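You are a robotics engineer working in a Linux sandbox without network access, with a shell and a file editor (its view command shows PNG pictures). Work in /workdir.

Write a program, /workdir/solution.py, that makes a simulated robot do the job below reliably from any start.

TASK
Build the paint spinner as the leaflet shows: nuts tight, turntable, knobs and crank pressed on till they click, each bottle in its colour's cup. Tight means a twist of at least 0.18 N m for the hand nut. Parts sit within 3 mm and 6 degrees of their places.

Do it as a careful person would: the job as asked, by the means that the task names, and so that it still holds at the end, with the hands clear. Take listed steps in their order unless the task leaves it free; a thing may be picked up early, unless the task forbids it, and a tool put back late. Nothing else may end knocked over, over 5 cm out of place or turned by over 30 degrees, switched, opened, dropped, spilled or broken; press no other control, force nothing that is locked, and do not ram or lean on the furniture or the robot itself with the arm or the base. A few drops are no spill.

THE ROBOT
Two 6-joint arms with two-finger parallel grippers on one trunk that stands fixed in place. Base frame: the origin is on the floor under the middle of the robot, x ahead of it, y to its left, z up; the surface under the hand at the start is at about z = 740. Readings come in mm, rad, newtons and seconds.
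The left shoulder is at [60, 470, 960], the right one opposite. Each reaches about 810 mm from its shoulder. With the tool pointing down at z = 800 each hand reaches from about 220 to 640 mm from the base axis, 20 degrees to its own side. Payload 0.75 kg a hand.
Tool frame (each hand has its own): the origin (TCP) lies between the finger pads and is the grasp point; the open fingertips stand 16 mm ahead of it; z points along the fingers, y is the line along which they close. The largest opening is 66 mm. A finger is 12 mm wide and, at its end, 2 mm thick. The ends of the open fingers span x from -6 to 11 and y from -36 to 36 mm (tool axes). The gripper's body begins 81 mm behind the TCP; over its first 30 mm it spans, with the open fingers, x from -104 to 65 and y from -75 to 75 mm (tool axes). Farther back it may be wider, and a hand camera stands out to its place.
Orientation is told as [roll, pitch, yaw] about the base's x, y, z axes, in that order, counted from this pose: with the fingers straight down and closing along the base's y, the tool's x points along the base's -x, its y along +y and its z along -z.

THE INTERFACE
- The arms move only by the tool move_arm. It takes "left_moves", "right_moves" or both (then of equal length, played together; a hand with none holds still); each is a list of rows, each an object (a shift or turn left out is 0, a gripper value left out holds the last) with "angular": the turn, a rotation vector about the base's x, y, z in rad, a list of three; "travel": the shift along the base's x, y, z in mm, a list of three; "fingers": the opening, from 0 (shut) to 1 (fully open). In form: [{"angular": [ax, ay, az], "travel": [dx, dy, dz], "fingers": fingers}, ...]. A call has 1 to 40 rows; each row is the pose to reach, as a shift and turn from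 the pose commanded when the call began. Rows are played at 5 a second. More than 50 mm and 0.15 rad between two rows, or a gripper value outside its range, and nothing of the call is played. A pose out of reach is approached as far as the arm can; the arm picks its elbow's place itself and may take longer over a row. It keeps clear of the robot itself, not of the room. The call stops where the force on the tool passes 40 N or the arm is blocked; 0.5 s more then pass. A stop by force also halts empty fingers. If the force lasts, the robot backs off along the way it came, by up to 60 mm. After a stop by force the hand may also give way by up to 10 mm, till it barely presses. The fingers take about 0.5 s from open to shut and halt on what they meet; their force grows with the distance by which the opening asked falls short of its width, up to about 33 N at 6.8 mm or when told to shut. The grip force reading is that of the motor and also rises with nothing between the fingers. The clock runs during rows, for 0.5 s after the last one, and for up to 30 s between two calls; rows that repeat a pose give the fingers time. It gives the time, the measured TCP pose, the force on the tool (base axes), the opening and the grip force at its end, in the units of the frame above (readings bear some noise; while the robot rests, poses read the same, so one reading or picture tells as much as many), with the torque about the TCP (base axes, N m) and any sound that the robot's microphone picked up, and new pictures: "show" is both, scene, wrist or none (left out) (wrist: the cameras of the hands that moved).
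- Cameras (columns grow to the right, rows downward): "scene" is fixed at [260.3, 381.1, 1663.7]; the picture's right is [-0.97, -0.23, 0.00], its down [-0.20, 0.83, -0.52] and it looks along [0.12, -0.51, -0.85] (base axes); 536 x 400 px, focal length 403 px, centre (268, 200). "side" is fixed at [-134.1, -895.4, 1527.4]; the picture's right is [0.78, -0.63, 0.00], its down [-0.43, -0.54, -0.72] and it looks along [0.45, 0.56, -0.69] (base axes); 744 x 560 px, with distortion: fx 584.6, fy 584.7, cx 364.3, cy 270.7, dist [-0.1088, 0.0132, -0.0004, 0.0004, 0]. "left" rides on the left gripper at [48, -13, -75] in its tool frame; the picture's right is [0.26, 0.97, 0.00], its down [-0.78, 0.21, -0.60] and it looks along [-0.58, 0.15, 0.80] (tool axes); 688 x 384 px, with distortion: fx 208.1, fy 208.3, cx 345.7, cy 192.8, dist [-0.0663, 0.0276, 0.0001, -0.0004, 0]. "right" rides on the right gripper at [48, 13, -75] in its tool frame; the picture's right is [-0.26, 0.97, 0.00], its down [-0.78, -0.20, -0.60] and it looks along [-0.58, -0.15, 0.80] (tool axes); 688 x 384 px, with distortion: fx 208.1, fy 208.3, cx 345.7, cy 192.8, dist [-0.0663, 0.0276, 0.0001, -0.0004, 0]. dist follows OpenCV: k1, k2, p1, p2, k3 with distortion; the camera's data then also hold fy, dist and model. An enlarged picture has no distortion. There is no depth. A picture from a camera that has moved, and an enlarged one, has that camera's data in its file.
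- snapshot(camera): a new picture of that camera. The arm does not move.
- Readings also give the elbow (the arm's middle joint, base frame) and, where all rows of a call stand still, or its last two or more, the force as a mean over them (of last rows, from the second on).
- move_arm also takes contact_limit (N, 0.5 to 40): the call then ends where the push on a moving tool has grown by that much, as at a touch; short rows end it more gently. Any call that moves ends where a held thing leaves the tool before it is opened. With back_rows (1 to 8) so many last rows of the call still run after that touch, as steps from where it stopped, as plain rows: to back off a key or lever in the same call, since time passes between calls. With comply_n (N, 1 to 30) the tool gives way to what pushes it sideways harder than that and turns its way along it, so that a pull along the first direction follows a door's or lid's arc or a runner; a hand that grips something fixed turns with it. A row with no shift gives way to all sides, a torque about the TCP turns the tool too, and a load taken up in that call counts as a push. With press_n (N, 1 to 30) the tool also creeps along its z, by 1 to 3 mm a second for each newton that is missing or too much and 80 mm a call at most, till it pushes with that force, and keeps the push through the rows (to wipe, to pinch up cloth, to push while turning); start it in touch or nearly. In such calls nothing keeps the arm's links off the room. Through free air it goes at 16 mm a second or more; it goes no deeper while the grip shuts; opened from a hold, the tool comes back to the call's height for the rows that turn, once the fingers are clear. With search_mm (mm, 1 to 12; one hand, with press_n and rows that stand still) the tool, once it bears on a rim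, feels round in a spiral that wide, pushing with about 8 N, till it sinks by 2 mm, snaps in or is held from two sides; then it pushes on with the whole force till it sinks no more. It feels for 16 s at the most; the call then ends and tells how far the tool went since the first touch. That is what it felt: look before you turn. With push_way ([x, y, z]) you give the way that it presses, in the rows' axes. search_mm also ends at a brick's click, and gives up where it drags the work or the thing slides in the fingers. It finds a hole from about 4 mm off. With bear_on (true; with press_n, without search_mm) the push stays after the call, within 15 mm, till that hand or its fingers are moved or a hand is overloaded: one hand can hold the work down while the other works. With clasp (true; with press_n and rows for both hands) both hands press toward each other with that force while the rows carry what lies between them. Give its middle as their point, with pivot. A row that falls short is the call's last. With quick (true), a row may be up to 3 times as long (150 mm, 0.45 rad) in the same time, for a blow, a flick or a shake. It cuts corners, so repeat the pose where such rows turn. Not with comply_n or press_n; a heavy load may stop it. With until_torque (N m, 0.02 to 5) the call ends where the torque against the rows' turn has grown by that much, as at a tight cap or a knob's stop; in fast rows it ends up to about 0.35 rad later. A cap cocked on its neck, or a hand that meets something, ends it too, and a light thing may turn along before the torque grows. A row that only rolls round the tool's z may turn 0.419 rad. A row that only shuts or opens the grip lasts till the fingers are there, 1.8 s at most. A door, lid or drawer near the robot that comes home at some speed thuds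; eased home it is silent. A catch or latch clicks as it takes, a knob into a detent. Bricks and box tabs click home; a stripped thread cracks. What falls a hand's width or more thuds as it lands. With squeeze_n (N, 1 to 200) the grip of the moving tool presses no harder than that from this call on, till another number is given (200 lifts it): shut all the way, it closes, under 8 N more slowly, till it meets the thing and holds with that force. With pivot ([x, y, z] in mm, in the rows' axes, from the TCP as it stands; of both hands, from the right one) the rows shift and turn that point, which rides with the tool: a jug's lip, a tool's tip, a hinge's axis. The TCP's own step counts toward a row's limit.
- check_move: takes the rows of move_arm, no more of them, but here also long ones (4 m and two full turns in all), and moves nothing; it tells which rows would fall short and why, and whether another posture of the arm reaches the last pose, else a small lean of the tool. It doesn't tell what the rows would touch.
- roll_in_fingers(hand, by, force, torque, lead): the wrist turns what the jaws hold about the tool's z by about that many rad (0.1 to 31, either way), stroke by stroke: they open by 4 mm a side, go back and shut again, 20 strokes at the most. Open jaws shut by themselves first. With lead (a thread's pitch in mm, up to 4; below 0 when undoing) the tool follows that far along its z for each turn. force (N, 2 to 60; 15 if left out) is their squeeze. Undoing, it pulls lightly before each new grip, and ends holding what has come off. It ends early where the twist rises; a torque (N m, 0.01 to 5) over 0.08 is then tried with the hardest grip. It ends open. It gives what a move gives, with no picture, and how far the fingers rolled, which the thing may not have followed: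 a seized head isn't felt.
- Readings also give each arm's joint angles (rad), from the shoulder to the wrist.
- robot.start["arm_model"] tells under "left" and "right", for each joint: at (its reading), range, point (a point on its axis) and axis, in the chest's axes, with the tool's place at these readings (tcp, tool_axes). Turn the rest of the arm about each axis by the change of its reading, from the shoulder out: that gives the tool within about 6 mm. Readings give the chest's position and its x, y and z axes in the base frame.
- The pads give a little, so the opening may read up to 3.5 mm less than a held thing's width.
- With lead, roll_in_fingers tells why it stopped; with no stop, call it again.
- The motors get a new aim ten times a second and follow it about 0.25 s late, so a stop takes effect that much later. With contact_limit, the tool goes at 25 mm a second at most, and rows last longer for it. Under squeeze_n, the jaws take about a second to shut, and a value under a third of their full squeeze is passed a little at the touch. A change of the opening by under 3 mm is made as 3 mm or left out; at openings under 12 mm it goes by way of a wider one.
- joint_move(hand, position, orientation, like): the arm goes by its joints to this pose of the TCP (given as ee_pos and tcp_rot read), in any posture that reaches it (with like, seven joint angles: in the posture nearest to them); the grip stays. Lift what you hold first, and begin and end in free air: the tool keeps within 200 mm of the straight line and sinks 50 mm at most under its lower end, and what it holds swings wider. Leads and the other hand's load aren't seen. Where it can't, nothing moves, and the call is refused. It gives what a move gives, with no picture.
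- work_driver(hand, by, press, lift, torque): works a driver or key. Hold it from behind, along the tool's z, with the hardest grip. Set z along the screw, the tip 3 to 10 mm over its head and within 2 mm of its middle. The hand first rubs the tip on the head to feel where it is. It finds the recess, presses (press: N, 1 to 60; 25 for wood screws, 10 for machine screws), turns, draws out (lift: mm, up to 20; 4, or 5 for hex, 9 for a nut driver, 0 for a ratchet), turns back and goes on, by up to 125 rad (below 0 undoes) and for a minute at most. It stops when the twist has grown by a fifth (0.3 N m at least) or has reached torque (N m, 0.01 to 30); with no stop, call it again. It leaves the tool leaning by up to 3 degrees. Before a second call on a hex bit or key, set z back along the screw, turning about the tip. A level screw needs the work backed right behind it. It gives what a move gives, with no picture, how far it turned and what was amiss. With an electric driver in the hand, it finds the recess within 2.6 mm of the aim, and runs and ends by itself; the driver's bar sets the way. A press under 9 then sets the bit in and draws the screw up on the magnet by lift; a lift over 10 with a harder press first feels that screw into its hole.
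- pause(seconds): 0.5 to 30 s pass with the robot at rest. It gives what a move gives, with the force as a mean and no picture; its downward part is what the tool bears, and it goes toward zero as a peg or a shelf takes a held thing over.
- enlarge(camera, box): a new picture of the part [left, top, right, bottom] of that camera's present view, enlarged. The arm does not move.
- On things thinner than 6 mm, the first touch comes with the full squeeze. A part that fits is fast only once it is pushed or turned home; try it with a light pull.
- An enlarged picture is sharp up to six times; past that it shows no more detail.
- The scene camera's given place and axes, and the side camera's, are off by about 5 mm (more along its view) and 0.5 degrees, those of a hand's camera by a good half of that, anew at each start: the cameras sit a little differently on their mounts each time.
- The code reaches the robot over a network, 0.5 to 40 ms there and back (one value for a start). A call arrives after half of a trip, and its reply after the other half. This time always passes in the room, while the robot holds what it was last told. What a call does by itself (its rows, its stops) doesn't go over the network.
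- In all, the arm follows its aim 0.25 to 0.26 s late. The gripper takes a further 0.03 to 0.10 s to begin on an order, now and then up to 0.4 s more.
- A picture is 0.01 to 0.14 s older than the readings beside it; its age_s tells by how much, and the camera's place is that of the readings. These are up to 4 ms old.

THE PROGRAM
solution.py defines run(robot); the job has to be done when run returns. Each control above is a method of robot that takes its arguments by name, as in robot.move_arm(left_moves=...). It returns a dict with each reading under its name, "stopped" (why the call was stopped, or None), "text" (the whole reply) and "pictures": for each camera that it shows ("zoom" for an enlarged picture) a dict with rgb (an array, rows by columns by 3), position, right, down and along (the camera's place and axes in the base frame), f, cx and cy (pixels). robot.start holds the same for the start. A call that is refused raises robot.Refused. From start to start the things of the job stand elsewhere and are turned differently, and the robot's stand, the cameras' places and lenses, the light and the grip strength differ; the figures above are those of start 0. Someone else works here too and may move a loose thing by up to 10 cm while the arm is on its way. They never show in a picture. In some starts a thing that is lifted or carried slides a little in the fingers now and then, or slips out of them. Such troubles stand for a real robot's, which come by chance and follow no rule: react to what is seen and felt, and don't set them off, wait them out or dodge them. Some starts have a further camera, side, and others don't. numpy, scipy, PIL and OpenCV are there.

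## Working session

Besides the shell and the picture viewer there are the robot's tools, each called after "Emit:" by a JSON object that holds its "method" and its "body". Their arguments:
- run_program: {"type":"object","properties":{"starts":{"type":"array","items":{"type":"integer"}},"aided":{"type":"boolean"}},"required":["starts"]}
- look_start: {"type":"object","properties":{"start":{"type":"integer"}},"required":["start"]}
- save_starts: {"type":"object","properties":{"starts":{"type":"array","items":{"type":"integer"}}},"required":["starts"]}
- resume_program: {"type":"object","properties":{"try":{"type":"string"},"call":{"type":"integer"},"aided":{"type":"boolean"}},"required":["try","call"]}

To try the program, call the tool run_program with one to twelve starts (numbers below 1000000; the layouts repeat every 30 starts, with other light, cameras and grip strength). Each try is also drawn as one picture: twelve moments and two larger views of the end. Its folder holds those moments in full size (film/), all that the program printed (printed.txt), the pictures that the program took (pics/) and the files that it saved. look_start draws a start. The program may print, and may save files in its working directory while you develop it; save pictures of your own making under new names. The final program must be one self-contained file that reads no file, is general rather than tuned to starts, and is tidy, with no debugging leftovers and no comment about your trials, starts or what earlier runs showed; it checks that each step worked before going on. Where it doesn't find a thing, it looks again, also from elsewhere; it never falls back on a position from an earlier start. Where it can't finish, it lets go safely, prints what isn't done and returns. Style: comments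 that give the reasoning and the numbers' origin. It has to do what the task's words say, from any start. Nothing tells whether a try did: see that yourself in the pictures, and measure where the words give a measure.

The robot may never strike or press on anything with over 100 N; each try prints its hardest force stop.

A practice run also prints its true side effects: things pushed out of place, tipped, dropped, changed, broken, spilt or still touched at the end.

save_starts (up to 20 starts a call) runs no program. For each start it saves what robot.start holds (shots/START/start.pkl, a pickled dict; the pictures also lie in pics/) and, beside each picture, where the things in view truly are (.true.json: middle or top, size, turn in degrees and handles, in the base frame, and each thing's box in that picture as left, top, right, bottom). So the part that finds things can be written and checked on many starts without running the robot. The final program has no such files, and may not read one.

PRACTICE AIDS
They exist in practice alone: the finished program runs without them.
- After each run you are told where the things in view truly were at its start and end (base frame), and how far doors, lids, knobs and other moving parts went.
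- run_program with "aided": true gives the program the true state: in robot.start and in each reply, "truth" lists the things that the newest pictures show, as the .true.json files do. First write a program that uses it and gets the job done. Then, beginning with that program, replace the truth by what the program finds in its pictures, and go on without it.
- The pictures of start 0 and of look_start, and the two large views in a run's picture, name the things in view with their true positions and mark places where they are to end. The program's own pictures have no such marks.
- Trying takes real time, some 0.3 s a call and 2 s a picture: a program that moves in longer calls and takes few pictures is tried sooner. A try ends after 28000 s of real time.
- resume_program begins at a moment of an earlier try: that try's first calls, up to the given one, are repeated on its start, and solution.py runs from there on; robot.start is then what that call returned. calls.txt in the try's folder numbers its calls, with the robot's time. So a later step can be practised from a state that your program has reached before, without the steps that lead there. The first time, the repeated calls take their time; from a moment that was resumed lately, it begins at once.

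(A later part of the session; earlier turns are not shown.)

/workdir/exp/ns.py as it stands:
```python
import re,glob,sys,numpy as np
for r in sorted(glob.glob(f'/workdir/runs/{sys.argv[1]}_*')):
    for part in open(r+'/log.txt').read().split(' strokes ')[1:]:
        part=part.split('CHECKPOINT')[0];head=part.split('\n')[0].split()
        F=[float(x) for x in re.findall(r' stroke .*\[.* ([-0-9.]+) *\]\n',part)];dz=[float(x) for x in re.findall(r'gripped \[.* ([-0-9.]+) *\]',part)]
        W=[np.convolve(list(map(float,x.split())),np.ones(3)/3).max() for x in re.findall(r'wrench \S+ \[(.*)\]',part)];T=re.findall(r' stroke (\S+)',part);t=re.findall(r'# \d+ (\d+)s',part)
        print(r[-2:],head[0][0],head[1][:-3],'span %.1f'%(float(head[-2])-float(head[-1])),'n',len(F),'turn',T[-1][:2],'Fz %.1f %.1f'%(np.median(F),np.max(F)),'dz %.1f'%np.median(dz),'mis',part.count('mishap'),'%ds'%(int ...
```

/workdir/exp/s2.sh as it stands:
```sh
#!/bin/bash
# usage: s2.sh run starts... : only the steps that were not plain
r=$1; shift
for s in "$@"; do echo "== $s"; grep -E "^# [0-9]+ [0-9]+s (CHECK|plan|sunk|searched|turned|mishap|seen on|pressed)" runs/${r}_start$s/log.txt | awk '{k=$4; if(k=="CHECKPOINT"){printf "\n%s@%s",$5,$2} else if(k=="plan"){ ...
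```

Emit:
{"method": "run_program", "body": {"starts": [173,203,108,156,93,97,60,109,112,111,104,99]}}

```text
start 173: the program ran to its end; ended at 2337 s after 1476 calls; force stops 0; side effects: none; picture: runs/020_start173/film.png
truly, at the start (base frame, mm): spinner base middle [567.0, -95.0, 771.0], turned -20.0 degrees; crank gear middle [710.0, -351.0, 776.0], turned -173.0 degrees; double gear middle [541.0, -342.0, 762.0], turned -86.0 degrees; spindle gear middle [466.0, 109.0, 778.0], turned 158.0 degrees; spacer middle [406.0, 99.0, 763.0], turned 97.0 degrees; spacer middle [455.0, -286.0, 763.0], turned -88.0 degrees; gear bridge middle [605.0, -506.0, 762.0], turned -3.0 degrees; splash guard middle [636.0, 298.0, 768.0], turned 175.0 degrees; paper dish middle [484.0, 338.0, 753.0], turned 2.0 degrees; squeeze bottle middle [801.0, -378.0, 778.0], turned -177.0 degrees; squeeze bottle middle [638.0, -432.0, 783.0], turned -86.0 degrees; squeeze bottle middle [588.0, -434.0, 783.0], turned -36.0 degrees; hand nut middle [340.0, 202.0, 747.0], turned -14.0 degrees; hand nut middle [432.0, -360.0, 753.0], turned 94.0 degrees; crank middle [440.0, -409.0, 756.0], turned -157.0 degrees; crank grip middle [411.0, -488.0, 754.0], turned -84.0 degrees
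truly, at the end (base frame, mm): spinner base middle [545.0, -110.0, 771.0], turned -19.0 degrees; crank gear middle [619.0, -125.0, 779.0], turned -145.0 degrees; double gear middle [562.0, -105.0, 765.0], turned -142.0 degrees; spindle gear middle [506.0, -85.0, 781.0], turned -159.0 degrees; spacer middle [419.0, -56.0, 766.0], turned 75.0 degrees; spacer middle [678.0, -145.0, 766.0], turned 51.0 degrees; gear bridge middle [548.0, -101.0, 789.0], turned -19.0 degrees; splash guard middle [505.0, -85.0, 811.0], turned 80.0 degrees; paper dish middle [507.0, -85.0, 814.0], turned -119.0 degrees; squeeze bottle middle [571.0, -185.0, 787.0], turned -124.0 degrees; squeeze bottle middle [609.0, -199.0, 787.0], turned -88.0 degrees; squeeze bottle middle [649.0, -213.0, 787.0], turned 10.0 degrees; hand nut middle [419.0, -55.0, 796.0], turned -96.0 degrees; hand nut middle [678.0, -145.0, 796.0], turned 171.0 degrees; crank middle [632.0, -126.0, 810.0], turned -2.0 degrees; crank grip middle [647.0, -126.0, 822.0], turned -113.0 degrees
parts 17 t 151.9

start 203: the program ran to its end; ended at 1628 s after 937 calls; force stops 0; side effects: none; picture: runs/020_start203/film.png
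truly, at the start (base frame, mm): spinner base middle [567.0, -95.0, 771.0], turned -20.0 degrees; crank gear middle [710.0, -351.0, 776.0], turned -173.0 degrees; double gear middle [541.0, -342.0, 762.0], turned -86.0 degrees; spindle gear middle [466.0, 109.0, 778.0], turned 158.0 degrees; spacer middle [406.0, 98.0, 763.0], turned 97.0 degrees; spacer middle [455.0, -286.0, 763.0], turned -88.0 degrees; gear bridge middle [605.0, -506.0, 762.0], turned -3.0 degrees; splash guard middle [636.0, 298.0, 768.0], turned 175.0 degrees; paper dish middle [484.0, 337.0, 753.0], turned 2.0 degrees; squeeze bottle middle [801.0, -378.0, 778.0], turned -177.0 degrees; squeeze bottle middle [637.0, -432.0, 783.0], turned -86.0 degrees; squeeze bottle middle [588.0, -435.0, 783.0], turned -36.0 degrees; hand nut middle [340.0, 202.0, 747.0], turned -14.0 degrees; hand nut middle [432.0, -360.0, 753.0], turned 94.0 degrees; crank middle [440.0, -409.0, 756.0], turned -157.0 degrees; crank grip middle [411.0, -489.0, 754.0], turned -84.0 degrees
truly, at the end (base frame, mm): spinner base middle [547.0, -109.0, 771.0], turned -19.0 degrees; crank gear middle [621.0, -125.0, 779.0], turned -117.0 degrees; double gear middle [565.0, -105.0, 765.0], turned -50.0 degrees; spindle gear middle [507.0, -85.0, 781.0], turned -176.0 degrees; spacer middle [421.0, -56.0, 766.0], turned 49.0 degrees; spacer middle [680.0, -144.0, 766.0], turned 42.0 degrees; gear bridge middle [549.0, -101.0, 799.0], turned -20.0 degrees; splash guard middle [634.0, 296.0, 768.0], turned 176.0 degrees; paper dish middle [482.0, 333.0, 753.0], turned 3.0 degrees; squeeze bottle middle [801.0, -378.0, 778.0], turned -177.0 degrees; squeeze bottle middle [639.0, -432.0, 783.0], turned -86.0 degrees; squeeze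 bottle middle [589.0, -435.0, 783.0], turned -36.0 degrees; hand nut middle [421.0, -56.0, 797.0], turned -103.0 degrees; hand nut middle [376.0, 103.0, 753.0], turned -179.0 degrees; crank middle [442.0, -409.0, 756.0], turned -157.0 degrees; crank grip middle [413.0, -488.0, 754.0], turned 5.0 degrees
parts 17 t 153.6
nut Failure("the nut: won't go on")

start 108: the program ran to its end; ended at 2230 s after 1438 calls; force stops 0; side effects: none; picture: runs/020_start108/film.png
truly, at the start (base frame, mm): spinner base middle [526.0, -137.0, 771.0], turned 5.0 degrees; crank gear middle [654.0, -388.0, 776.0], turned -81.0 degrees; double gear middle [535.0, -406.0, 762.0], turned -81.0 degrees; spindle gear middle [497.0, 46.0, 778.0], turned 58.0 degrees; spacer middle [365.0, 18.0, 763.0], turned -63.0 degrees; spacer middle [534.0, -285.0, 757.0], turned -124.0 degrees; gear bridge middle [580.0, -569.0, 762.0], turned 9.0 degrees; splash guard middle [584.0, 224.0, 768.0], turned 96.0 degrees; paper dish middle [386.0, 213.0, 753.0], turned -90.0 degrees; squeeze bottle middle [769.0, -380.0, 778.0], turned -78.0 degrees; squeeze bottle middle [778.0, -446.0, 778.0], turned 21.0 degrees; squeeze bottle middle [534.0, -513.0, 783.0], turned -154.0 degrees; hand nut middle [318.0, 68.0, 753.0], turned 24.0 degrees; hand nut middle [393.0, -429.0, 753.0], turned 18.0 degrees; crank middle [396.0, -513.0, 756.0], turned 133.0 degrees; crank grip middle [485.0, -505.0, 754.0], turned 125.0 degrees
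truly, at the end (base frame, mm): spinner base middle [503.0, -155.0, 771.0], turned 5.0 degrees; crank gear middle [577.0, -140.0, 779.0], turned -57.0 degrees; double gear middle [517.0, -145.0, 765.0], turned -96.0 degrees; spindle gear middle [457.0, -149.0, 781.0], turned -22.0 degrees; spacer middle [365.0, -156.0, 766.0], turned -28.0 degrees; spacer middle [639.0, -135.0, 766.0], turned -70.0 degrees; gear bridge middle [503.0, -146.0, 789.0], turned 4.0 degrees; splash guard middle [458.0, -149.0, 811.0], turned -6.0 degrees; paper dish middle [456.0, -149.0, 814.0], turned 20.0 degrees; squeeze bottle middle [557.0, -214.0, 787.0], turned 0.0 degrees; squeeze bottle middle [599.0, -211.0, 787.0], turned 80.0 degrees; squeeze bottle middle [639.0, -207.0, 787.0], turned -72.0 degrees; hand nut middle [366.0, -156.0, 796.0], turned -11.0 degrees; hand nut middle [639.0, -135.0, 796.0], turned 101.0 degrees; crank middle [589.0, -139.0, 810.0], turned 4.0 degrees; crank grip middle [605.0, -138.0, 822.0], turned -92.0 degrees
parts 17 t 151.4

start 156: the program ran to its end; ended at 2951 s after 1857 calls; force stops 0; side effects: none; picture: runs/020_start156/film.png
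truly, at the start (base frame, mm): spinner base middle [545.0, -150.0, 771.0], turned 0.0 degrees; crank gear middle [676.0, -322.0, 776.0], turned -100.0 degrees; double gear middle [553.0, -400.0, 762.0], turned -78.0 degrees; spindle gear middle [352.0, 24.0, 778.0], turned -68.0 degrees; spacer middle [462.0, -8.0, 749.0], turned 12.0 degrees; spacer middle [568.0, -298.0, 757.0], turned 55.0 degrees; gear bridge middle [608.0, -560.0, 762.0], turned 12.0 degrees; splash guard middle [616.0, 223.0, 767.0], turned -155.0 degrees; paper dish middle [359.0, 198.0, 753.0], turned -78.0 degrees; squeeze bottle middle [813.0, -479.0, 778.0], turned 83.0 degrees; squeeze bottle middle [698.0, -488.0, 783.0], turned 41.0 degrees; squeeze bottle middle [460.0, -512.0, 783.0], turned -88.0 degrees; hand nut middle [270.0, 170.0, 748.0], turned 77.0 degrees; hand nut middle [448.0, -433.0, 753.0], turned 102.0 degrees; crank middle [503.0, -507.0, 756.0], turned 92.0 degrees; crank grip middle [710.0, -595.0, 748.0], turned 72.0 degrees
truly, at the end (base frame, mm): spinner base middle [519.0, -169.0, 771.0], turned 0.0 degrees; crank gear middle [594.0, -159.0, 779.0], turned -78.0 degrees; double gear middle [534.0, -159.0, 765.0], turned -88.0 degrees; spindle gear middle [474.0, -158.0, 781.0], turned -65.0 degrees; spacer middle [382.0, -158.0, 766.0], turned -179.0 degrees; spacer middle [656.0, -159.0, 766.0], turned -65.0 degrees; gear bridge middle [519.0, -158.0, 789.0], turned 0.0 degrees; splash guard middle [474.0, -158.0, 811.0], turned 117.0 degrees; paper dish middle [474.0, -159.0, 814.0], turned 49.0 degrees; squeeze bottle middle [566.0, -232.0, 787.0], turned 154.0 degrees; squeeze bottle middle [609.0, -231.0, 787.0], turned 57.0 degrees; squeeze bottle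 middle [651.0, -232.0, 787.0], turned -118.0 degrees; hand nut middle [656.0, -159.0, 796.0], turned 28.0 degrees; hand nut middle [382.0, -158.0, 797.0], turned 124.0 degrees; crank middle [606.0, -158.0, 810.0], turned 3.0 degrees; crank grip middle [622.0, -157.0, 822.0], turned -14.0 degrees
parts 17 t 153.7

start 93: the program ran to its end; ended at 2413 s after 1502 calls; force stops 0; side effects: none; picture: runs/020_start93/film.png
truly, at the start (base frame, mm): spinner base middle [557.0, -210.0, 771.0], turned 6.0 degrees; crank gear middle [664.0, -399.0, 776.0], turned -84.0 degrees; double gear middle [545.0, -411.0, 762.0], turned -84.0 degrees; spindle gear middle [554.0, 21.0, 778.0], turned -175.0 degrees; spacer middle [342.0, 2.0, 757.0], turned 10.0 degrees; spacer middle [469.0, -397.0, 763.0], turned 22.0 degrees; gear bridge middle [583.0, -576.0, 762.0], turned 6.0 degrees; splash guard middle [663.0, 215.0, 768.0], turned 102.0 degrees; paper dish middle [396.0, 249.0, 753.0], turned 81.0 degrees; squeeze bottle middle [758.0, -368.0, 778.0], turned 113.0 degrees; squeeze bottle middle [648.0, -514.0, 783.0], turned 146.0 degrees; squeeze bottle middle [562.0, -498.0, 783.0], turned 62.0 degrees; hand nut middle [558.0, 146.0, 753.0], turned -2.0 degrees; hand nut middle [494.0, -535.0, 753.0], turned 105.0 degrees; crank middle [409.0, -508.0, 756.0], turned -169.0 degrees; crank grip middle [466.0, -496.0, 754.0], turned 114.0 degrees
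truly, at the end (base frame, mm): spinner base middle [537.0, -222.0, 771.0], turned 7.0 degrees; crank gear middle [610.0, -204.0, 779.0], turned -52.0 degrees; double gear middle [551.0, -211.0, 765.0], turned -103.0 degrees; spindle gear middle [491.0, -217.0, 781.0], turned -102.0 degrees; spacer middle [673.0, -197.0, 766.0], turned -93.0 degrees; spacer middle [400.0, -227.0, 766.0], turned 6.0 degrees; gear bridge middle [537.0, -212.0, 789.0], turned 7.0 degrees; splash guard middle [491.0, -217.0, 811.0], turned 116.0 degrees; paper dish middle [492.0, -217.0, 814.0], turned -37.0 degrees; squeeze bottle middle [593.0, -279.0, 787.0], turned 180.0 degrees; squeeze bottle middle [635.0, -274.0, 787.0], turned 168.0 degrees; squeeze bottle middle [676.0, -270.0, 787.0], turned 113.0 degrees; hand nut middle [672.0, -196.0, 796.0], turned -90.0 degrees; hand nut middle [400.0, -228.0, 796.0], turned -157.0 degrees; crank middle [623.0, -205.0, 810.0], turned -5.0 degrees; crank grip middle [638.0, -206.0, 822.0], turned -125.0 degrees
parts 17 t 153.1

start 97: the program ran to its end; ended at 2084 s after 1349 calls; force stops 0; side effects: none; picture: runs/020_start97/film.png
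truly, at the start (base frame, mm): spinner base middle [480.0, -188.0, 771.0], turned -84.0 degrees; crank gear middle [578.0, -422.0, 776.0], turned -86.0 degrees; double gear middle [458.0, -431.0, 762.0], turned -86.0 degrees; spindle gear middle [462.0, 26.0, 778.0], turned -148.0 degrees; spacer middle [300.0, 10.0, 763.0], turned -168.0 degrees; spacer middle [376.0, -346.0, 757.0], turned 162.0 degrees; gear bridge middle [487.0, -631.0, 760.0], turned 177.0 degrees; splash guard middle [605.0, 196.0, 767.0], turned -96.0 degrees; paper dish middle [318.0, 270.0, 752.0], turned 61.0 degrees; squeeze bottle middle [673.0, -387.0, 778.0], turned 78.0 degrees; squeeze bottle middle [672.0, -333.0, 778.0], turned -136.0 degrees; squeeze bottle middle [543.0, -502.0, 783.0], turned 156.0 degrees; hand nut middle [286.0, 59.0, 753.0], turned -120.0 degrees; hand nut middle [314.0, -505.0, 753.0], turned -70.0 degrees; crank middle [367.0, -513.0, 756.0], turned 4.0 degrees; crank grip middle [361.0, -425.0, 754.0], turned -4.0 degrees
truly, at the end (base frame, mm): spinner base middle [481.0, -189.0, 771.0], turned -83.0 degrees; crank gear middle [499.0, -262.0, 779.0], turned -74.0 degrees; double gear middle [493.0, -202.0, 765.0], turned -77.0 degrees; spindle gear middle [485.0, -143.0, 781.0], turned 152.0 degrees; spacer middle [474.0, -52.0, 766.0], turned -179.0 degrees; spacer middle [507.0, -323.0, 766.0], turned 54.0 degrees; gear bridge middle [490.0, -188.0, 789.0], turned -83.0 degrees; splash guard middle [485.0, -143.0, 811.0], turned -163.0 degrees; paper dish middle [485.0, -143.0, 814.0], turned -86.0 degrees; squeeze bottle middle [424.0, -243.0, 787.0], turned 102.0 degrees; squeeze bottle middle [430.0, -286.0, 787.0], turned -76.0 degrees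; squeeze bottle middle [435.0, -327.0, 787.0], turned -128.0 degrees; hand nut middle [474.0, -52.0, 796.0], turned -161.0 degrees; hand nut middle [507.0, -324.0, 796.0], turned -55.0 degrees; crank middle [501.0, -275.0, 810.0], turned -82.0 degrees; crank grip middle [503.0, -290.0, 822.0], turned -40.0 degrees
parts 17 t 151.1

start 60: the program ran to its end; ended at 2192 s after 1404 calls; force stops 0; side effects: none; picture: runs/020_start60/film.png
truly, at the start (base frame, mm): spinner base middle [434.0, -289.0, 771.0], turned -26.0 degrees; crank gear middle [482.0, -549.0, 776.0], turned -98.0 degrees; double gear middle [364.0, -532.0, 762.0], turned -98.0 degrees; spindle gear middle [406.0, -94.0, 778.0], turned -11.0 degrees; spacer middle [370.0, -68.0, 763.0], turned -98.0 degrees; spacer middle [285.0, -424.0, 749.0], turned 7.0 degrees; gear bridge middle [359.0, -701.0, 762.0], turned -8.0 degrees; splash guard middle [585.0, 84.0, 768.0], turned -172.0 degrees; paper dish middle [345.0, 169.0, 753.0], turned -98.0 degrees; squeeze bottle middle [566.0, -670.0, 752.0], turned -104.0 degrees; squeeze bottle middle [596.0, -595.0, 778.0], turned -102.0 degrees; squeeze bottle middle [306.0, -622.0, 783.0], turned 49.0 degrees; hand nut middle [400.0, 73.0, 753.0], turned -21.0 degrees; hand nut middle [269.0, -500.0, 753.0], turned -142.0 degrees; crank middle [245.0, -593.0, 756.0], turned 94.0 degrees; crank grip middle [351.0, -754.0, 748.0], turned 49.0 degrees
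truly, at the end (base frame, mm): spinner base middle [433.0, -290.0, 771.0], turned -27.0 degrees; crank gear middle [505.0, -315.0, 779.0], turned -46.0 degrees; double gear middle [451.0, -288.0, 765.0], turned -109.0 degrees; spindle gear middle [398.0, -260.0, 781.0], turned 0.0 degrees; spacer middle [316.0, -219.0, 766.0], turned -139.0 degrees; spacer middle [561.0, -342.0, 766.0], turned -100.0 degrees; gear bridge middle [438.0, -281.0, 789.0], turned -27.0 degrees; splash guard middle [398.0, -261.0, 811.0], turned -165.0 degrees; paper dish middle [397.0, -260.0, 814.0], turned -18.0 degrees; squeeze bottle middle [449.0, -367.0, 787.0], turned -53.0 degrees; squeeze bottle middle [485.0, -386.0, 787.0], turned 129.0 degrees; squeeze bottle middle [524.0, -405.0, 787.0], turned 142.0 degrees; hand nut middle [560.0, -342.0, 796.0], turned -164.0 degrees; hand nut middle [315.0, -219.0, 796.0], turned -164.0 degrees; crank middle [516.0, -320.0, 810.0], turned -27.0 degrees; crank grip middle [530.0, -327.0, 822.0], turned -89.0 degrees
parts 17 t 153.4

start 109: the program ran to its end; ended at 2034 s after 1237 calls; force stops 0; side effects: none; picture: runs/020_start109/film.png
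truly, at the start (base frame, mm): spinner base middle [500.0, -85.0, 771.0], turned -79.0 degrees; crank gear middle [623.0, -311.0, 776.0], turned -79.0 degrees; double gear middle [505.0, -333.0, 762.0], turned -79.0 degrees; spindle gear middle [411.0, 124.0, 778.0], turned -78.0 degrees; spacer middle [317.0, 83.0, 763.0], turned 106.0 degrees; spacer middle [398.0, -228.0, 757.0], turned -174.0 degrees; gear bridge middle [556.0, -495.0, 762.0], turned 11.0 degrees; splash guard middle [524.0, 299.0, 768.0], turned -179.0 degrees; paper dish middle [258.0, 276.0, 753.0], turned -26.0 degrees; squeeze bottle middle [803.0, -416.0, 778.0], turned 86.0 degrees; squeeze bottle middle [773.0, -284.0, 778.0], turned -127.0 degrees; squeeze bottle middle [553.0, -423.0, 783.0], turned -79.0 degrees; hand nut middle [374.0, 360.0, 750.0], turned 51.0 degrees; hand nut middle [399.0, -363.0, 753.0], turned 101.0 degrees; crank middle [424.0, -425.0, 756.0], turned 11.0 degrees; crank grip middle [580.0, -569.0, 748.0], turned 66.0 degrees
truly, at the end (base frame, mm): spinner base middle [501.0, -85.0, 771.0], turned -79.0 degrees; crank gear middle [524.0, -157.0, 779.0], turned -55.0 degrees; double gear middle [513.0, -98.0, 765.0], turned -83.0 degrees; spindle gear middle [502.0, -39.0, 781.0], turned 7.0 degrees; spacer middle [485.0, 51.0, 766.0], turned 127.0 degrees; spacer middle [537.0, -218.0, 766.0], turned -104.0 degrees; gear bridge middle [510.0, -83.0, 789.0], turned -79.0 degrees; splash guard middle [502.0, -39.0, 811.0], turned 95.0 degrees; paper dish middle [502.0, -39.0, 814.0], turned -125.0 degrees; squeeze bottle middle [448.0, -144.0, 787.0], turned 69.0 degrees; squeeze bottle middle [456.0, -185.0, 787.0], turned -43.0 degrees; squeeze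 bottle middle [464.0, -226.0, 787.0], turned -8.0 degrees; hand nut middle [484.0, 51.0, 796.0], turned 69.0 degrees; hand nut middle [536.0, -218.0, 796.0], turned 96.0 degrees; crank middle [527.0, -169.0, 810.0], turned -78.0 degrees; crank grip middle [530.0, -184.0, 822.0], turned 86.0 degrees
parts 17 t 151.7

start 112: the program ran to its end; ended at 2087 s after 1249 calls; force stops 0; side effects: none; picture: runs/020_start112/film.png
truly, at the start (base frame, mm): spinner base middle [490.0, -85.0, 771.0], turned -80.0 degrees; crank gear middle [613.0, -310.0, 776.0], turned -82.0 degrees; double gear middle [495.0, -327.0, 762.0], turned -82.0 degrees; spindle gear middle [482.0, 114.0, 778.0], turned -90.0 degrees; spacer middle [444.0, 78.0, 753.0], turned -159.0 degrees; spacer middle [400.0, -300.0, 763.0], turned -82.0 degrees; gear bridge middle [538.0, -490.0, 762.0], turned 8.0 degrees; splash guard middle [505.0, 293.0, 768.0], turned -82.0 degrees; paper dish middle [264.0, 341.0, 753.0], turned -92.0 degrees; squeeze bottle middle [755.0, -339.0, 778.0], turned 68.0 degrees; squeeze bottle middle [613.0, -414.0, 783.0], turned -96.0 degrees; squeeze bottle middle [395.0, -402.0, 783.0], turned 116.0 degrees; hand nut middle [278.0, 144.0, 753.0], turned 20.0 degrees; hand nut middle [549.0, -404.0, 753.0], turned -165.0 degrees; crank middle [456.0, -440.0, 756.0], turned -122.0 degrees; crank grip middle [578.0, -542.0, 748.0], turned -19.0 degrees
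truly, at the end (base frame, mm): spinner base middle [487.0, -88.0, 771.0], turned -81.0 degrees; crank gear middle [509.0, -160.0, 779.0], turned -103.0 degrees; double gear middle [499.0, -101.0, 765.0], turned -81.0 degrees; spindle gear middle [489.0, -42.0, 781.0], turned -154.0 degrees; spacer middle [475.0, 48.0, 766.0], turned 107.0 degrees; spacer middle [519.0, -222.0, 766.0], turned -100.0 degrees; gear bridge middle [497.0, -86.0, 789.0], turned -81.0 degrees; splash guard middle [490.0, -42.0, 811.0], turned -164.0 degrees; paper dish middle [489.0, -42.0, 814.0], turned -53.0 degrees; squeeze bottle middle [433.0, -145.0, 787.0], turned 137.0 degrees; squeeze bottle middle [439.0, -187.0, 787.0], turned -10.0 degrees; squeeze bottle middle [446.0, -228.0, 787.0], turned -161.0 degrees; hand nut middle [475.0, 49.0, 796.0], turned 70.0 degrees; hand nut middle [519.0, -222.0, 796.0], turned -143.0 degrees; crank middle [512.0, -173.0, 810.0], turned -76.0 degrees; crank grip middle [515.0, -188.0, 822.0], turned -164.0 degrees
parts 17 t 152.8

start 111: the program ran to its end; ended at 2083 s after 1342 calls; force stops 0; side effects: none; picture: runs/020_start111/film.png
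truly, at the start (base frame, mm): spinner base middle [482.0, -124.0, 771.0], turned -79.0 degrees; crank gear middle [586.0, -357.0, 776.0], turned -81.0 degrees; double gear middle [447.0, -411.0, 762.0], turned -166.0 degrees; spindle gear middle [280.0, 53.0, 778.0], turned 82.0 degrees; spacer middle [400.0, 70.0, 763.0], turned 166.0 degrees; spacer middle [370.0, -242.0, 757.0], turned 83.0 degrees; gear bridge middle [599.0, -578.0, 754.0], turned -168.0 degrees; splash guard middle [499.0, 247.0, 768.0], turned -83.0 degrees; paper dish middle [335.0, 239.0, 753.0], turned -83.0 degrees; squeeze bottle middle [633.0, -469.0, 783.0], turned -1.0 degrees; squeeze bottle middle [572.0, -458.0, 783.0], turned -81.0 degrees; squeeze bottle middle [377.0, -523.0, 783.0], turned 75.0 degrees; hand nut middle [255.0, 228.0, 753.0], turned -167.0 degrees; hand nut middle [361.0, -403.0, 753.0], turned 99.0 degrees; crank middle [362.0, -459.0, 756.0], turned 66.0 degrees; crank grip middle [397.0, -655.0, 748.0], turned -103.0 degrees
truly, at the end (base frame, mm): spinner base middle [482.0, -125.0, 771.0], turned -79.0 degrees; crank gear middle [506.0, -196.0, 779.0], turned -38.0 degrees; double gear middle [495.0, -137.0, 765.0], turned -132.0 degrees; spindle gear middle [483.0, -78.0, 781.0], turned 84.0 degrees; spacer middle [464.0, 11.0, 766.0], turned 134.0 degrees; spacer middle [518.0, -258.0, 766.0], turned 50.0 degrees; gear bridge middle [492.0, -123.0, 789.0], turned -79.0 degrees; splash guard middle [483.0, -79.0, 811.0], turned -176.0 degrees; paper dish middle [483.0, -79.0, 814.0], turned 40.0 degrees; squeeze bottle middle [430.0, -184.0, 787.0], turned 70.0 degrees; squeeze bottle middle [439.0, -226.0, 787.0], turned 10.0 degrees; squeeze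 bottle middle [446.0, -267.0, 787.0], turned -165.0 degrees; hand nut middle [464.0, 12.0, 796.0], turned -66.0 degrees; hand nut middle [519.0, -257.0, 796.0], turned 131.0 degrees; crank middle [509.0, -209.0, 810.0], turned -78.0 degrees; crank grip middle [512.0, -224.0, 822.0], turned 23.0 degrees
parts 17 t 150.5

start 104: the program ran to its end; ended at 2077 s after 1198 calls; force stops 0; side effects: none; picture: runs/020_start104/film.png
truly, at the start (base frame, mm): spinner base middle [506.0, -175.0, 771.0], turned -99.0 degrees; crank gear middle [533.0, -422.0, 776.0], turned -95.0 degrees; double gear middle [413.0, -411.0, 762.0], turned -95.0 degrees; spindle gear middle [456.0, 52.0, 778.0], turned -95.0 degrees; spacer middle [287.0, 41.0, 749.0], turned 84.0 degrees; spacer middle [343.0, -350.0, 763.0], turned -40.0 degrees; gear bridge middle [418.0, -580.0, 762.0], turned -5.0 degrees; splash guard middle [578.0, 204.0, 768.0], turned -147.0 degrees; paper dish middle [354.0, 252.0, 753.0], turned -147.0 degrees; squeeze bottle middle [637.0, -380.0, 778.0], turned -141.0 degrees; squeeze bottle middle [727.0, -549.0, 778.0], turned 142.0 degrees; squeeze bottle middle [434.0, -510.0, 783.0], turned -95.0 degrees; hand nut middle [337.0, 136.0, 753.0], turned -77.0 degrees; hand nut middle [303.0, -411.0, 753.0], turned 85.0 degrees; crank middle [298.0, -503.0, 756.0], turned -27.0 degrees; crank grip middle [357.0, -628.0, 748.0], turned 113.0 degrees
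truly, at the end (base frame, mm): spinner base middle [502.0, -175.0, 771.0], turned -97.0 degrees; crank gear middle [502.0, -251.0, 779.0], turned -102.0 degrees; double gear middle [510.0, -191.0, 765.0], turned -45.0 degrees; spindle gear middle [517.0, -132.0, 781.0], turned -110.0 degrees; spacer middle [529.0, -40.0, 766.0], turned -11.0 degrees; spacer middle [495.0, -312.0, 766.0], turned 18.0 degrees; gear bridge middle [511.0, -176.0, 789.0], turned -97.0 degrees; splash guard middle [517.0, -131.0, 811.0], turned 170.0 degrees; paper dish middle [343.0, 175.0, 753.0], turned 43.0 degrees; squeeze bottle middle [637.0, -380.0, 778.0], turned -141.0 degrees; squeeze bottle middle [727.0, -549.0, 778.0], turned 142.0 degrees; squeeze bottle middle [435.0, -511.0, 783.0], turned -95.0 degrees; hand nut middle [529.0, -40.0, 796.0], turned 163.0 degrees; hand nut middle [495.0, -312.0, 796.0], turned -119.0 degrees; crank middle [299.0, -503.0, 756.0], turned -27.0 degrees; crank grip middle [357.0, -628.0, 748.0], turned 113.0 degrees
parts 17 t 154.3
dish Failure('the dish: sits badly in the hand')

start 99: the program ran to its end; ended at 2078 s after 1309 calls; force stops 0; side effects: none; picture: runs/020_start99/film.png
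truly, at the start (base frame, mm): spinner base middle [473.0, -230.0, 771.0], turned -96.0 degrees; crank gear middle [526.0, -482.0, 776.0], turned -96.0 degrees; double gear middle [407.0, -469.0, 762.0], turned -96.0 degrees; spindle gear middle [358.0, -1.0, 778.0], turned 39.0 degrees; spacer middle [290.0, 12.0, 749.0], turned -90.0 degrees; spacer middle [337.0, -372.0, 757.0], turned 159.0 degrees; gear bridge middle [409.0, -638.0, 762.0], turned -6.0 degrees; splash guard middle [642.0, 147.0, 768.0], turned -104.0 degrees; paper dish middle [374.0, 232.0, 753.0], turned -58.0 degrees; squeeze bottle middle [676.0, -587.0, 778.0], turned 99.0 degrees; squeeze bottle middle [610.0, -392.0, 778.0], turned -115.0 degrees; squeeze bottle middle [302.0, -571.0, 783.0], turned 24.0 degrees; hand nut middle [313.0, 127.0, 750.0], turned 151.0 degrees; hand nut middle [280.0, -469.0, 753.0], turned 103.0 degrees; crank middle [251.0, -545.0, 756.0], turned -95.0 degrees; crank grip middle [392.0, -543.0, 754.0], turned -123.0 degrees
truly, at the end (base frame, mm): spinner base middle [476.0, -228.0, 771.0], turned -97.0 degrees; crank gear middle [477.0, -303.0, 779.0], turned -89.0 degrees; double gear middle [485.0, -244.0, 765.0], turned -86.0 degrees; spindle gear middle [491.0, -185.0, 781.0], turned -21.0 degrees; spacer middle [504.0, -93.0, 766.0], turned 97.0 degrees; spacer middle [468.0, -365.0, 766.0], turned 94.0 degrees; gear bridge middle [486.0, -229.0, 789.0], turned -97.0 degrees; splash guard middle [491.0, -185.0, 811.0], turned 80.0 degrees; paper dish middle [491.0, -185.0, 814.0], turned -6.0 degrees; squeeze bottle middle [408.0, -267.0, 787.0], turned -164.0 degrees; squeeze bottle middle [402.0, -309.0, 787.0], turned 179.0 degrees; squeeze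 bottle middle [398.0, -351.0, 787.0], turned 123.0 degrees; hand nut middle [503.0, -93.0, 796.0], turned -40.0 degrees; hand nut middle [469.0, -365.0, 796.0], turned 55.0 degrees; crank middle [474.0, -316.0, 810.0], turned -100.0 degrees; crank grip middle [472.0, -331.0, 822.0], turned 28.0 degrees
parts 17 t 151.7
```

```bash
cd /workdir; python3 exp/ns.py 020 | cut -c1-200 | head -40; exp/s2.sh 020 203 104 156 | cut -c1-200 | head -70
```

```text
04 r 30 span 1.9 n 21 turn 39 Fz 0.2 3.2 dz 0.2 mis 0 489s 30 32 32
04 r 0 span 4.6 n 10 turn 41 Fz 2.5 7.1 dz 0.0 mis 0 325s 34 32
08 r 0 span 4.6 n 9 turn 38 Fz 1.1 4.7 dz 0.8 mis 0 322s 32 32
08 r 30 span 1.5 n 28 turn 40 Fz -0.2 1.0 dz 2.1 mis 1 693s 31 31 30
09 l 10 span 3.1 n 14 turn 41 Fz 0.1 3.4 dz 1.3 mis 0 377s 28 31
09 r 0 span 4.6 n 9 turn 39 Fz 2.4 7.4 dz 0.4 mis 1 311s 29 33
11 l 20 span 2.4 n 18 turn 39 Fz 0.6 2.5 dz 0.8 mis 0 514s 4 4 35 34
11 r 0 span 4.6 n 9 turn 38 Fz 0.1 6.0 dz 0.4 mis 0 297s 31 33
12 l 10 span 3.1 n 15 turn 40 Fz 0.1 2.5 dz 1.4 mis 0 441s 3 35 15 34
12 r 0 span 4.6 n 10 turn 41 Fz 0.6 5.3 dz -0.0 mis 0 323s 31 32
56 r 0 span 4.6 n 7 turn 30 Fz 1.5 5.7 dz -0.6 mis 0 365s 15 20 21 23 32 32
56 r 30 span 1.3 n 34 turn 43 Fz 0.3 2.1 dz -0.0 mis 0 723s 30 23 25 31
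73 r 0 span 4.6 n 9 turn 38 Fz 2.4 6.1 dz 0.3 mis 0 308s 32 30
73 r 40 span 1.1 n 36 turn 40 Fz 0.5 2.4 dz 1.1 mis 0 686s 26 35
03 r 0 span 4.6 n 7 turn 30 Fz 3.0 6.8 dz -0.1 mis 0 339s 12 21 30 28 32
60 r 0 span 4.6 n 9 turn 38 Fz 2.8 6.6 dz 0.1 mis 0 299s 27 31
60 r 20 span 1.0 n 39 turn 40 Fz 1.0 4.4 dz 0.2 mis 0 646s 30 32
93 r 0 span 4.6 n 9 turn 38 Fz 0.3 5.0 dz -0.3 mis 0 298s 25 33
93 r 30 span 1.3 n 33 turn 42 Fz 0.6 1.9 dz -0.2 mis 0 655s 34 35
97 r 10 span 2.9 n 15 turn 38 Fz 0.0 2.6 dz -0.8 mis 0 397s 6 32 34
97 r 0 span 4.6 n 11 turn 40 Fz 3.9 4.9 dz -0.0 mis 1 401s 6 7 30 32
99 r 0 span 4.6 n 9 turn 38 Fz 0.3 2.2 dz 1.7 mis 0 302s 32 32
99 r 0 span 4.6 n 9 turn 38 Fz 2.2 5.6 dz -0.1 mis 0 300s 33 32
== 203
1@151 P:doubl su28 se7 tu6 tu0 SEEN0.83
4@274 P:space su54 se54 !won'tgoon su54 se38 se-0 SEEN0.69
7@634 P:nut su21 se17 !won'tgoon su22 se17 !won'tgoon P:nut su20 se16 !won'tgoon su21 se17 !won'tgoon P:nut su20 se16 !won'tgoon su20 se17 !won'tgoon P:nut P:nut su21 se16 !won'tgoon su21 se17 !won'tg
== 104
6@318 P:nut su10 SEEN0.99 SEEN0.87
8@849 P:guard !wasn'tbetweenthe P:guard P:guard su0 SEEN0.98
9@945 P:turnt P:turnt su3 pr SEEN0.93
10@1014 P:dish !sitsbadlyin* P:dish P:dish !isn'twhereit P:dish !sitsbadlyin P:dish !sitsbadlyin* P:dish !sitsbadlyin*
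== 156
 !stoppedinrow
2@207 P:spind !isn'twhereit P:spind su0 SEEN0.70
7@650 P:nut P:nut su22 se17 !won'tgoon su22 se16 se16 !won'tgoon P:nut su20 se21 !won'tgoon su21 se17 !won'tgoon P:nut su21 se11 se7 !hasslidoff su16 se7 SEEN0.72
8@1335 P:guard su-1 su-0 SEEN0.77
9@1391 P:turnt P:turnt su1 pr SEEN0.91
13@1569 P:grip P:grip !won'tgoon su1 pr SEEN0.81
```

```bash
cd /workdir && grep -n "CHECKPOINT [567]$" runs/020_start{203,156}/log.txt; awk '/CHECKPOINT 5$/,/CHECKPOINT 6$/' runs/020_start203/log.txt | cut -c1-190 | tail -36; awk '/CHECKPOINT 5$/,/CHECKPOINT 6$/' runs/020_start156/log.txt | cut -c1-190 | tail -30
```

```text
runs/020_start203/log.txt:327:# 333 568s CHECKPOINT 5
runs/020_start203/log.txt:365:# 368 613s CHECKPOINT 6
runs/020_start203/log.txt:658:# 634 1019s CHECKPOINT 7
runs/020_start156/log.txt:324:# 338 567s CHECKPOINT 5
runs/020_start156/log.txt:361:# 371 625s CHECKPOINT 6
runs/020_start156/log.txt:669:# 650 1035s CHECKPOINT 7
# 336 574s see bridge inspect 0.98 d [ 4.65  0.98 -0.4 ] [-1.04  2.64  4.24] at [ 604.13 -512.04  753.84] tilt 0.67
# 336 574s plan bridge 0.97 right 0.06 20.00 [-2.53  0.   12.77] None
337 576s r swing_to<travel r5 [ 52.7  12.6 -10.3] p[ 600.9 -512.4  938.9] F[-6.  0. -0.] M[0.   0.1  0.06] w54.6 g0   
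338 578s r travel<grasp r7 [  -3.6   -4.1 -140.3] p[ 602.4 -511.7  803.6] F[ 2. -1.  2.] M[-0.02  0.08 -0.02] w54.6 g0   
# 339 578s see bridge grasp 0.95 d [-0.17  0.1   0.05] [ 0.1   0.92 -0.23] at [ 604.13 -511.07  753.82] tilt 0.24
340 578s r approach<grasp r1 [ 3.1  2.5 -1.2] p[ 600.6 -510.7  796.5] F[-5.  0.  1.] M[ 0.02 -0.08 -0.02] w54.6 g0   
341 580s r approach<grasp r4 [ 2.3 -2.5 -7.3] p[ 603.8 -511.2  791.3] F[-3.  0.  2.] M[0.03 0.14 0.  ] w54.6 g0   
342 581s r approach<grasp r1 [-2.8  0.6 23.6] p[ 599.7 -509.4  796.3] F[ 5.  0. -2.] M[-0.02 -0.07 -0.01] w54.6 g0   
343 582s r approach<grasp r5 [  2.4  -2.  -24. ] p[ 602.6 -511.5  789.4] F[-4.  0.  1.] M[0.04 0.12 0.03] w54.6 g0   
344 584s r grasp<take r7 [ -5.9   0.8 -27.1] p[ 600.6 -511.2  767.4] F[ 2. -0.  1.] M[ 0.03  0.09 -0.01] w54.6 g0   
345 586s r fingers<grasp r1 [0. 0. 0.] p[ 600.7 -511.5  767.2] F[ 1. -0.  3.] M[-0.1   0.28 -0.03] w45.1 g33 {'squeeze_n': 33}  
346 587s r take<fetch r5 [ 5.8 -0.3 28.8] p[ 598.4 -511.7  769.7] F[ 3. -0. -3.] M[ 0.01 -0.13  0.05] w45.1 g33   
347 588s r take<fetch r3 [ 4.2  0.2 26.6] p[ 599.8 -512.1  793.4] F[-1.  0. -3.] M[ 0.03 -0.06 -0.05] w45.1 g33   
# 348 588s see bridge check_load 0.90 d [0.33 0.03 0.16] [-0.59  0.16  0.34] at [ 602.81 -511.64  780.4 ] tilt 0.65
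349 590s r travel<bring_over r4 [-3.4  2.1 75.8] p[ 600.6 -512.8  870.4] F[-1.  0. -3.] M[-0.04 -0.07 -0.01] w45.1 g33   
350 594s r swing_to<travel r15 [-137.3  370.3  -27.7] p[ 474.5 -147.   869.9] F[-3. -4. -1.] M[ 0.1  -0.05  0.04] w45.1 g33   
351 595s r travel<bring_over r1 [ -2.1  -1.9 -16.1] p[ 474.3 -146.2  859. ] F[1. 1. 1.] M[-0.04  0.13  0.  ] w45.1 g33   
# 353 595s see base see_host 1.00 d [-0.04 -0.32  0.24] [-1.46 -0.95 -0.25]
# 354 595s see bridge check_load 0.90 d [ 0.26 -0.11  0.01] [-0.08  0.07  0.08] at [ 477.1  -146.67  845.38] tilt 0.33
355 597s r swing_to<travel r9 [79.9 45.1  5.9] p[ 548.  -102.6  856.5] F[-6. -6. -1.] M[ 0.01 -0.05  0.01] w45.1 g34   
356 598s r travel<bring_over r1 [ -1.   -1.6 -21.9] p[ 549.2 -102.5  840.1] F[1. 1. 0.] M[-0.06  0.08 -0.04] w45.1 g33   
# 357 598s see bridge check_load 0.89 d [ 0.02  0.07 -0.02] [-0.06  0.04  0.11] at [ 551.98 -102.8   827.  ] tilt 0.11
358 600s r approach<bring_over r5 [  0.3  -0.  -11.6] p[ 549.  -102.8  828.7] F[1. 2. 1.] M[-0.04  0.13 -0.04] w45.1 g33   
# 358 600s over [-0.64 -0.18 33.18] [ 0.08 -0.03  0.11]
359 601s r sink<work_in r5 [ 2.9  2.9 -2.5] p[ 549.9 -102.1  821.1] F[-6. -5. -0.] M[-0.06  0.06 -0.03] w45.1 g34   
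360 603s r sink<work_in r5 [ 0.8  1.1 13.8] p[ 549.6 -102.8  812.4] F[ 8.  6. -2.] M[-0.06  0.11 -0.07] w45.1 g33   
361 604s r sink<work_in r5 [ -2.8   0.6 -28.5] p[ 550.  -101.9  806.2] F[-6. -6. -0.] M[ 0.04 -0.05 -0.06] w45.1 g33   
362 606s r sink<work_in r5 [ -1.6  -5.  -11.5] p[ 549.7 -102.9  801.4] F[2. 2. 1.] M[-0.1   0.06 -0.06] w45.1 g33   
363 608s r sink<work_in r5 [ 2.5  2.4 -2.5] p[ 550.2 -102.8  796.3] F[-2. -2.  1.] M[-0.03  0.02 -0.05] w45.1 g33   
364 609s r sink<work_in r4 [-1.7  2.2 -3.4] p[ 551.  -102.4  795.9] F[-2. -2.  4.] M[0.   0.24 0.02] w45.1 g33   
365 610s r sink<work_in r4 [-3.  -2.  -4.9] p[ 550.8 -102.4  795.8] F[-3. -3.  5.] M[ 0.14  0.01 -0.03] w45.1 g32   
# 365 610s sunk 0.23 [1.21 0.19]
366 611s r fingers<let_go r1 [0. 0. 0.] p[ 548.7 -103.6  789.8] F[-5. -5.  4.] M[ 0.09 -0.08  0.02] w55.0 g0   
367 613s r let_go<insert r6 [ 3.4  2.5 48.3] p[ 544.3 -106.2  801.1] F[ 1.  0. -5.] M[ 0.03 -0.07  0.02] w55.4 g0   
# 368 613s seen on seat 0.78 [ 0.29 -0.5   2.53] [-0.28 -1.43 -0.  ] [0.78]
# 368 613s CHECKPOINT 6
345 579s r approach<grasp r1 [-0.8  1.9 -8. ] p[ 604.  -553.6  799.2] F[0. 1. 2.] M[0.02 0.08 0.  ] w55.0 g0   
346 581s r approach<grasp r5 [-0.1 -2.5 -8.5] p[ 604.7 -553.5  790.9] F[ 1. -0.  1.] M[ 0.03  0.06 -0.02] w55.0 g0   
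347 582s r grasp<take r7 [ -1.   -0.  -22.7] p[ 601.2 -552.9  765.8] F[-3.  0.  2.] M[ 0.03  0.13 -0.02] w55.0 g0   
348 584s r fingers<grasp r1 [0. 0. 0.] p[ 601.2 -553.   765.7] F[-4.  1.  1.] M[0.01 0.02 0.01] w44.6 g30 {'squeeze_n': 33}  
349 586s r take<fetch r5 [ 9.8 -1.5 34.6] p[ 602.  -553.6  771.8] F[ 0.  0. -3.] M[-0.03 -0.07 -0.03] w44.6 g30   
350 587s r take<fetch r3 [-1.1 -0.  22.1] p[ 602.4 -553.8  793.8] F[-1.  1. -3.] M[-0.04 -0.14  0.01] w44.6 g31   
# 351 587s see bridge check_load 0.93 d [ 0.14 -0.17 -0.08] [-0.68  1.97  1.36] at [ 603.73 -553.13  787.19] tilt 0.48
352 589s r travel<bring_over r4 [-3.5  0.  67.2] p[ 602.4 -554.3  860.6] F[-0. -0. -4.] M[ 0.04 -0.15 -0.03] w44.6 g30   
353 592s r swing_to<travel r13 [-108.5  380.5   -6.2] p[ 496.7 -184.6  862.6] F[ 7.  3. -2.] M[-0.07  0.09  0.  ] w44.6 g30   
354 593s r travel<bring_over r2 [ -2.9  -1.5 -51. ] p[ 496.  -184.7  835.8] F[ 1. -0.  0.] M[-0.07  0.08  0.05] w44.6 g30   
# 356 593s see base see_host 0.62 d [ 0.06  0.16 -0.59] [-0.8  -0.67 -1.74]
# 357 593s see bridge check_load 0.91 d [ 0.01  0.14 -0.03] [-0.28  0.01  0.29] at [ 497.21 -184.27  828.1 ] tilt 0.35
358 595s r swing_to<travel r5 [19.3 33.6  3.2] p[ 513.8 -152.4  833.3] F[-6. -4. -1.] M[ 0.07 -0.16  0.02] w44.6 g30   
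359 596s r travel<bring_over r1 [-1.6 -1.4 -4.7] p[ 513.8 -152.2  832. ] F[ 0. -0.  0.] M[0.04 0.04 0.02] w44.6 g30   
# 360 596s see bridge check_load 0.91 d [ 0.27  0.05 -0.03] [ 0.   -0.03  0.04] at [ 514.9  -151.75  825.58] tilt 0.67
361 597s r approach<bring_over r5 [ -1.   -0.4 -14.3] p[ 512.9 -152.2  818.7] F[1. 1. 1.] M[-0.03  0.09 -0.01] w44.6 g30   
# 361 597s over [-0.31  0.22 31.44] [0.13 0.19 0.1 ]
362 599s r sink<work_in r5 [ 0.2  0.1 -7. ] p[ 512.8 -152.1  811.1] F[1. 1. 0.] M[-0.06  0.14 -0.04] w44.6 g30   
363 600s r sink<work_in r5 [ 4.6  0.5 -3.2] p[ 513.8 -151.8  804.3] F[-5. -4.  0.] M[ 0.03 -0.08  0.06] w44.6 g30   
364 602s r sink<work_in r5 [ -3.8  -3.2 -11.1] p[ 512.8 -152.8  796.6] F[2. 2. 1.] M[-0.06  0.05  0.09] w44.6 g30   
365 604s r sink<work_in r5 [ 0.2  0.2 -7.3] p[ 513.4 -152.6  794. ] F[-0. -0.  4.] M[-0.09  0.09  0.13] w44.6 g30   
366 605s r sink<work_in r5 [ 2.5  2.1 -3.9] p[ 513.8 -152.2  789.3] F[-6. -4.  7.] M[-0.05  0.19  0.17] w43.9 g28   
# 366 605s sunk 2.01 [0.61 0.19]
367 622s r feel_round<work_in r3 [0. 0. 0.] p[ 513.  -153.7  788.6] F[-1.  0.  8.] M[-0.08  0.19  0.62] w43.7 g27 {'press_n': 8, 'search_mm': 3}  the right tool went since the first touch: [
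# 367 622s searched 1.33
# 368 622s see bridge check_load 0.92 d [-0.31  3.57  0.83] [-0.35 -0.34  1.46] at [ 514.41 -153.58  784.32] tilt 1.21
369 623s r fingers<let_go r1 [0. 0. 0.] p[ 513.3 -153.9  786.6] F[ 0.  2. 11.] M[-0.28  0.13  0.09] w54.0 g0   
370 625s r let_go<insert r6 [ 4.1  1.3 48.1] p[ 508.6 -158.7  795.1] F[ 5.  7. -7.] M[-0.01 -0.13 -0.09] w55.9 g3   
# 371 625s seen on seat 0.80 [ 0.32 -1.3   2.41] [ 0.11 -1.1   0.55] [0.8  0.76]
# 371 625s CHECKPOINT 6
```

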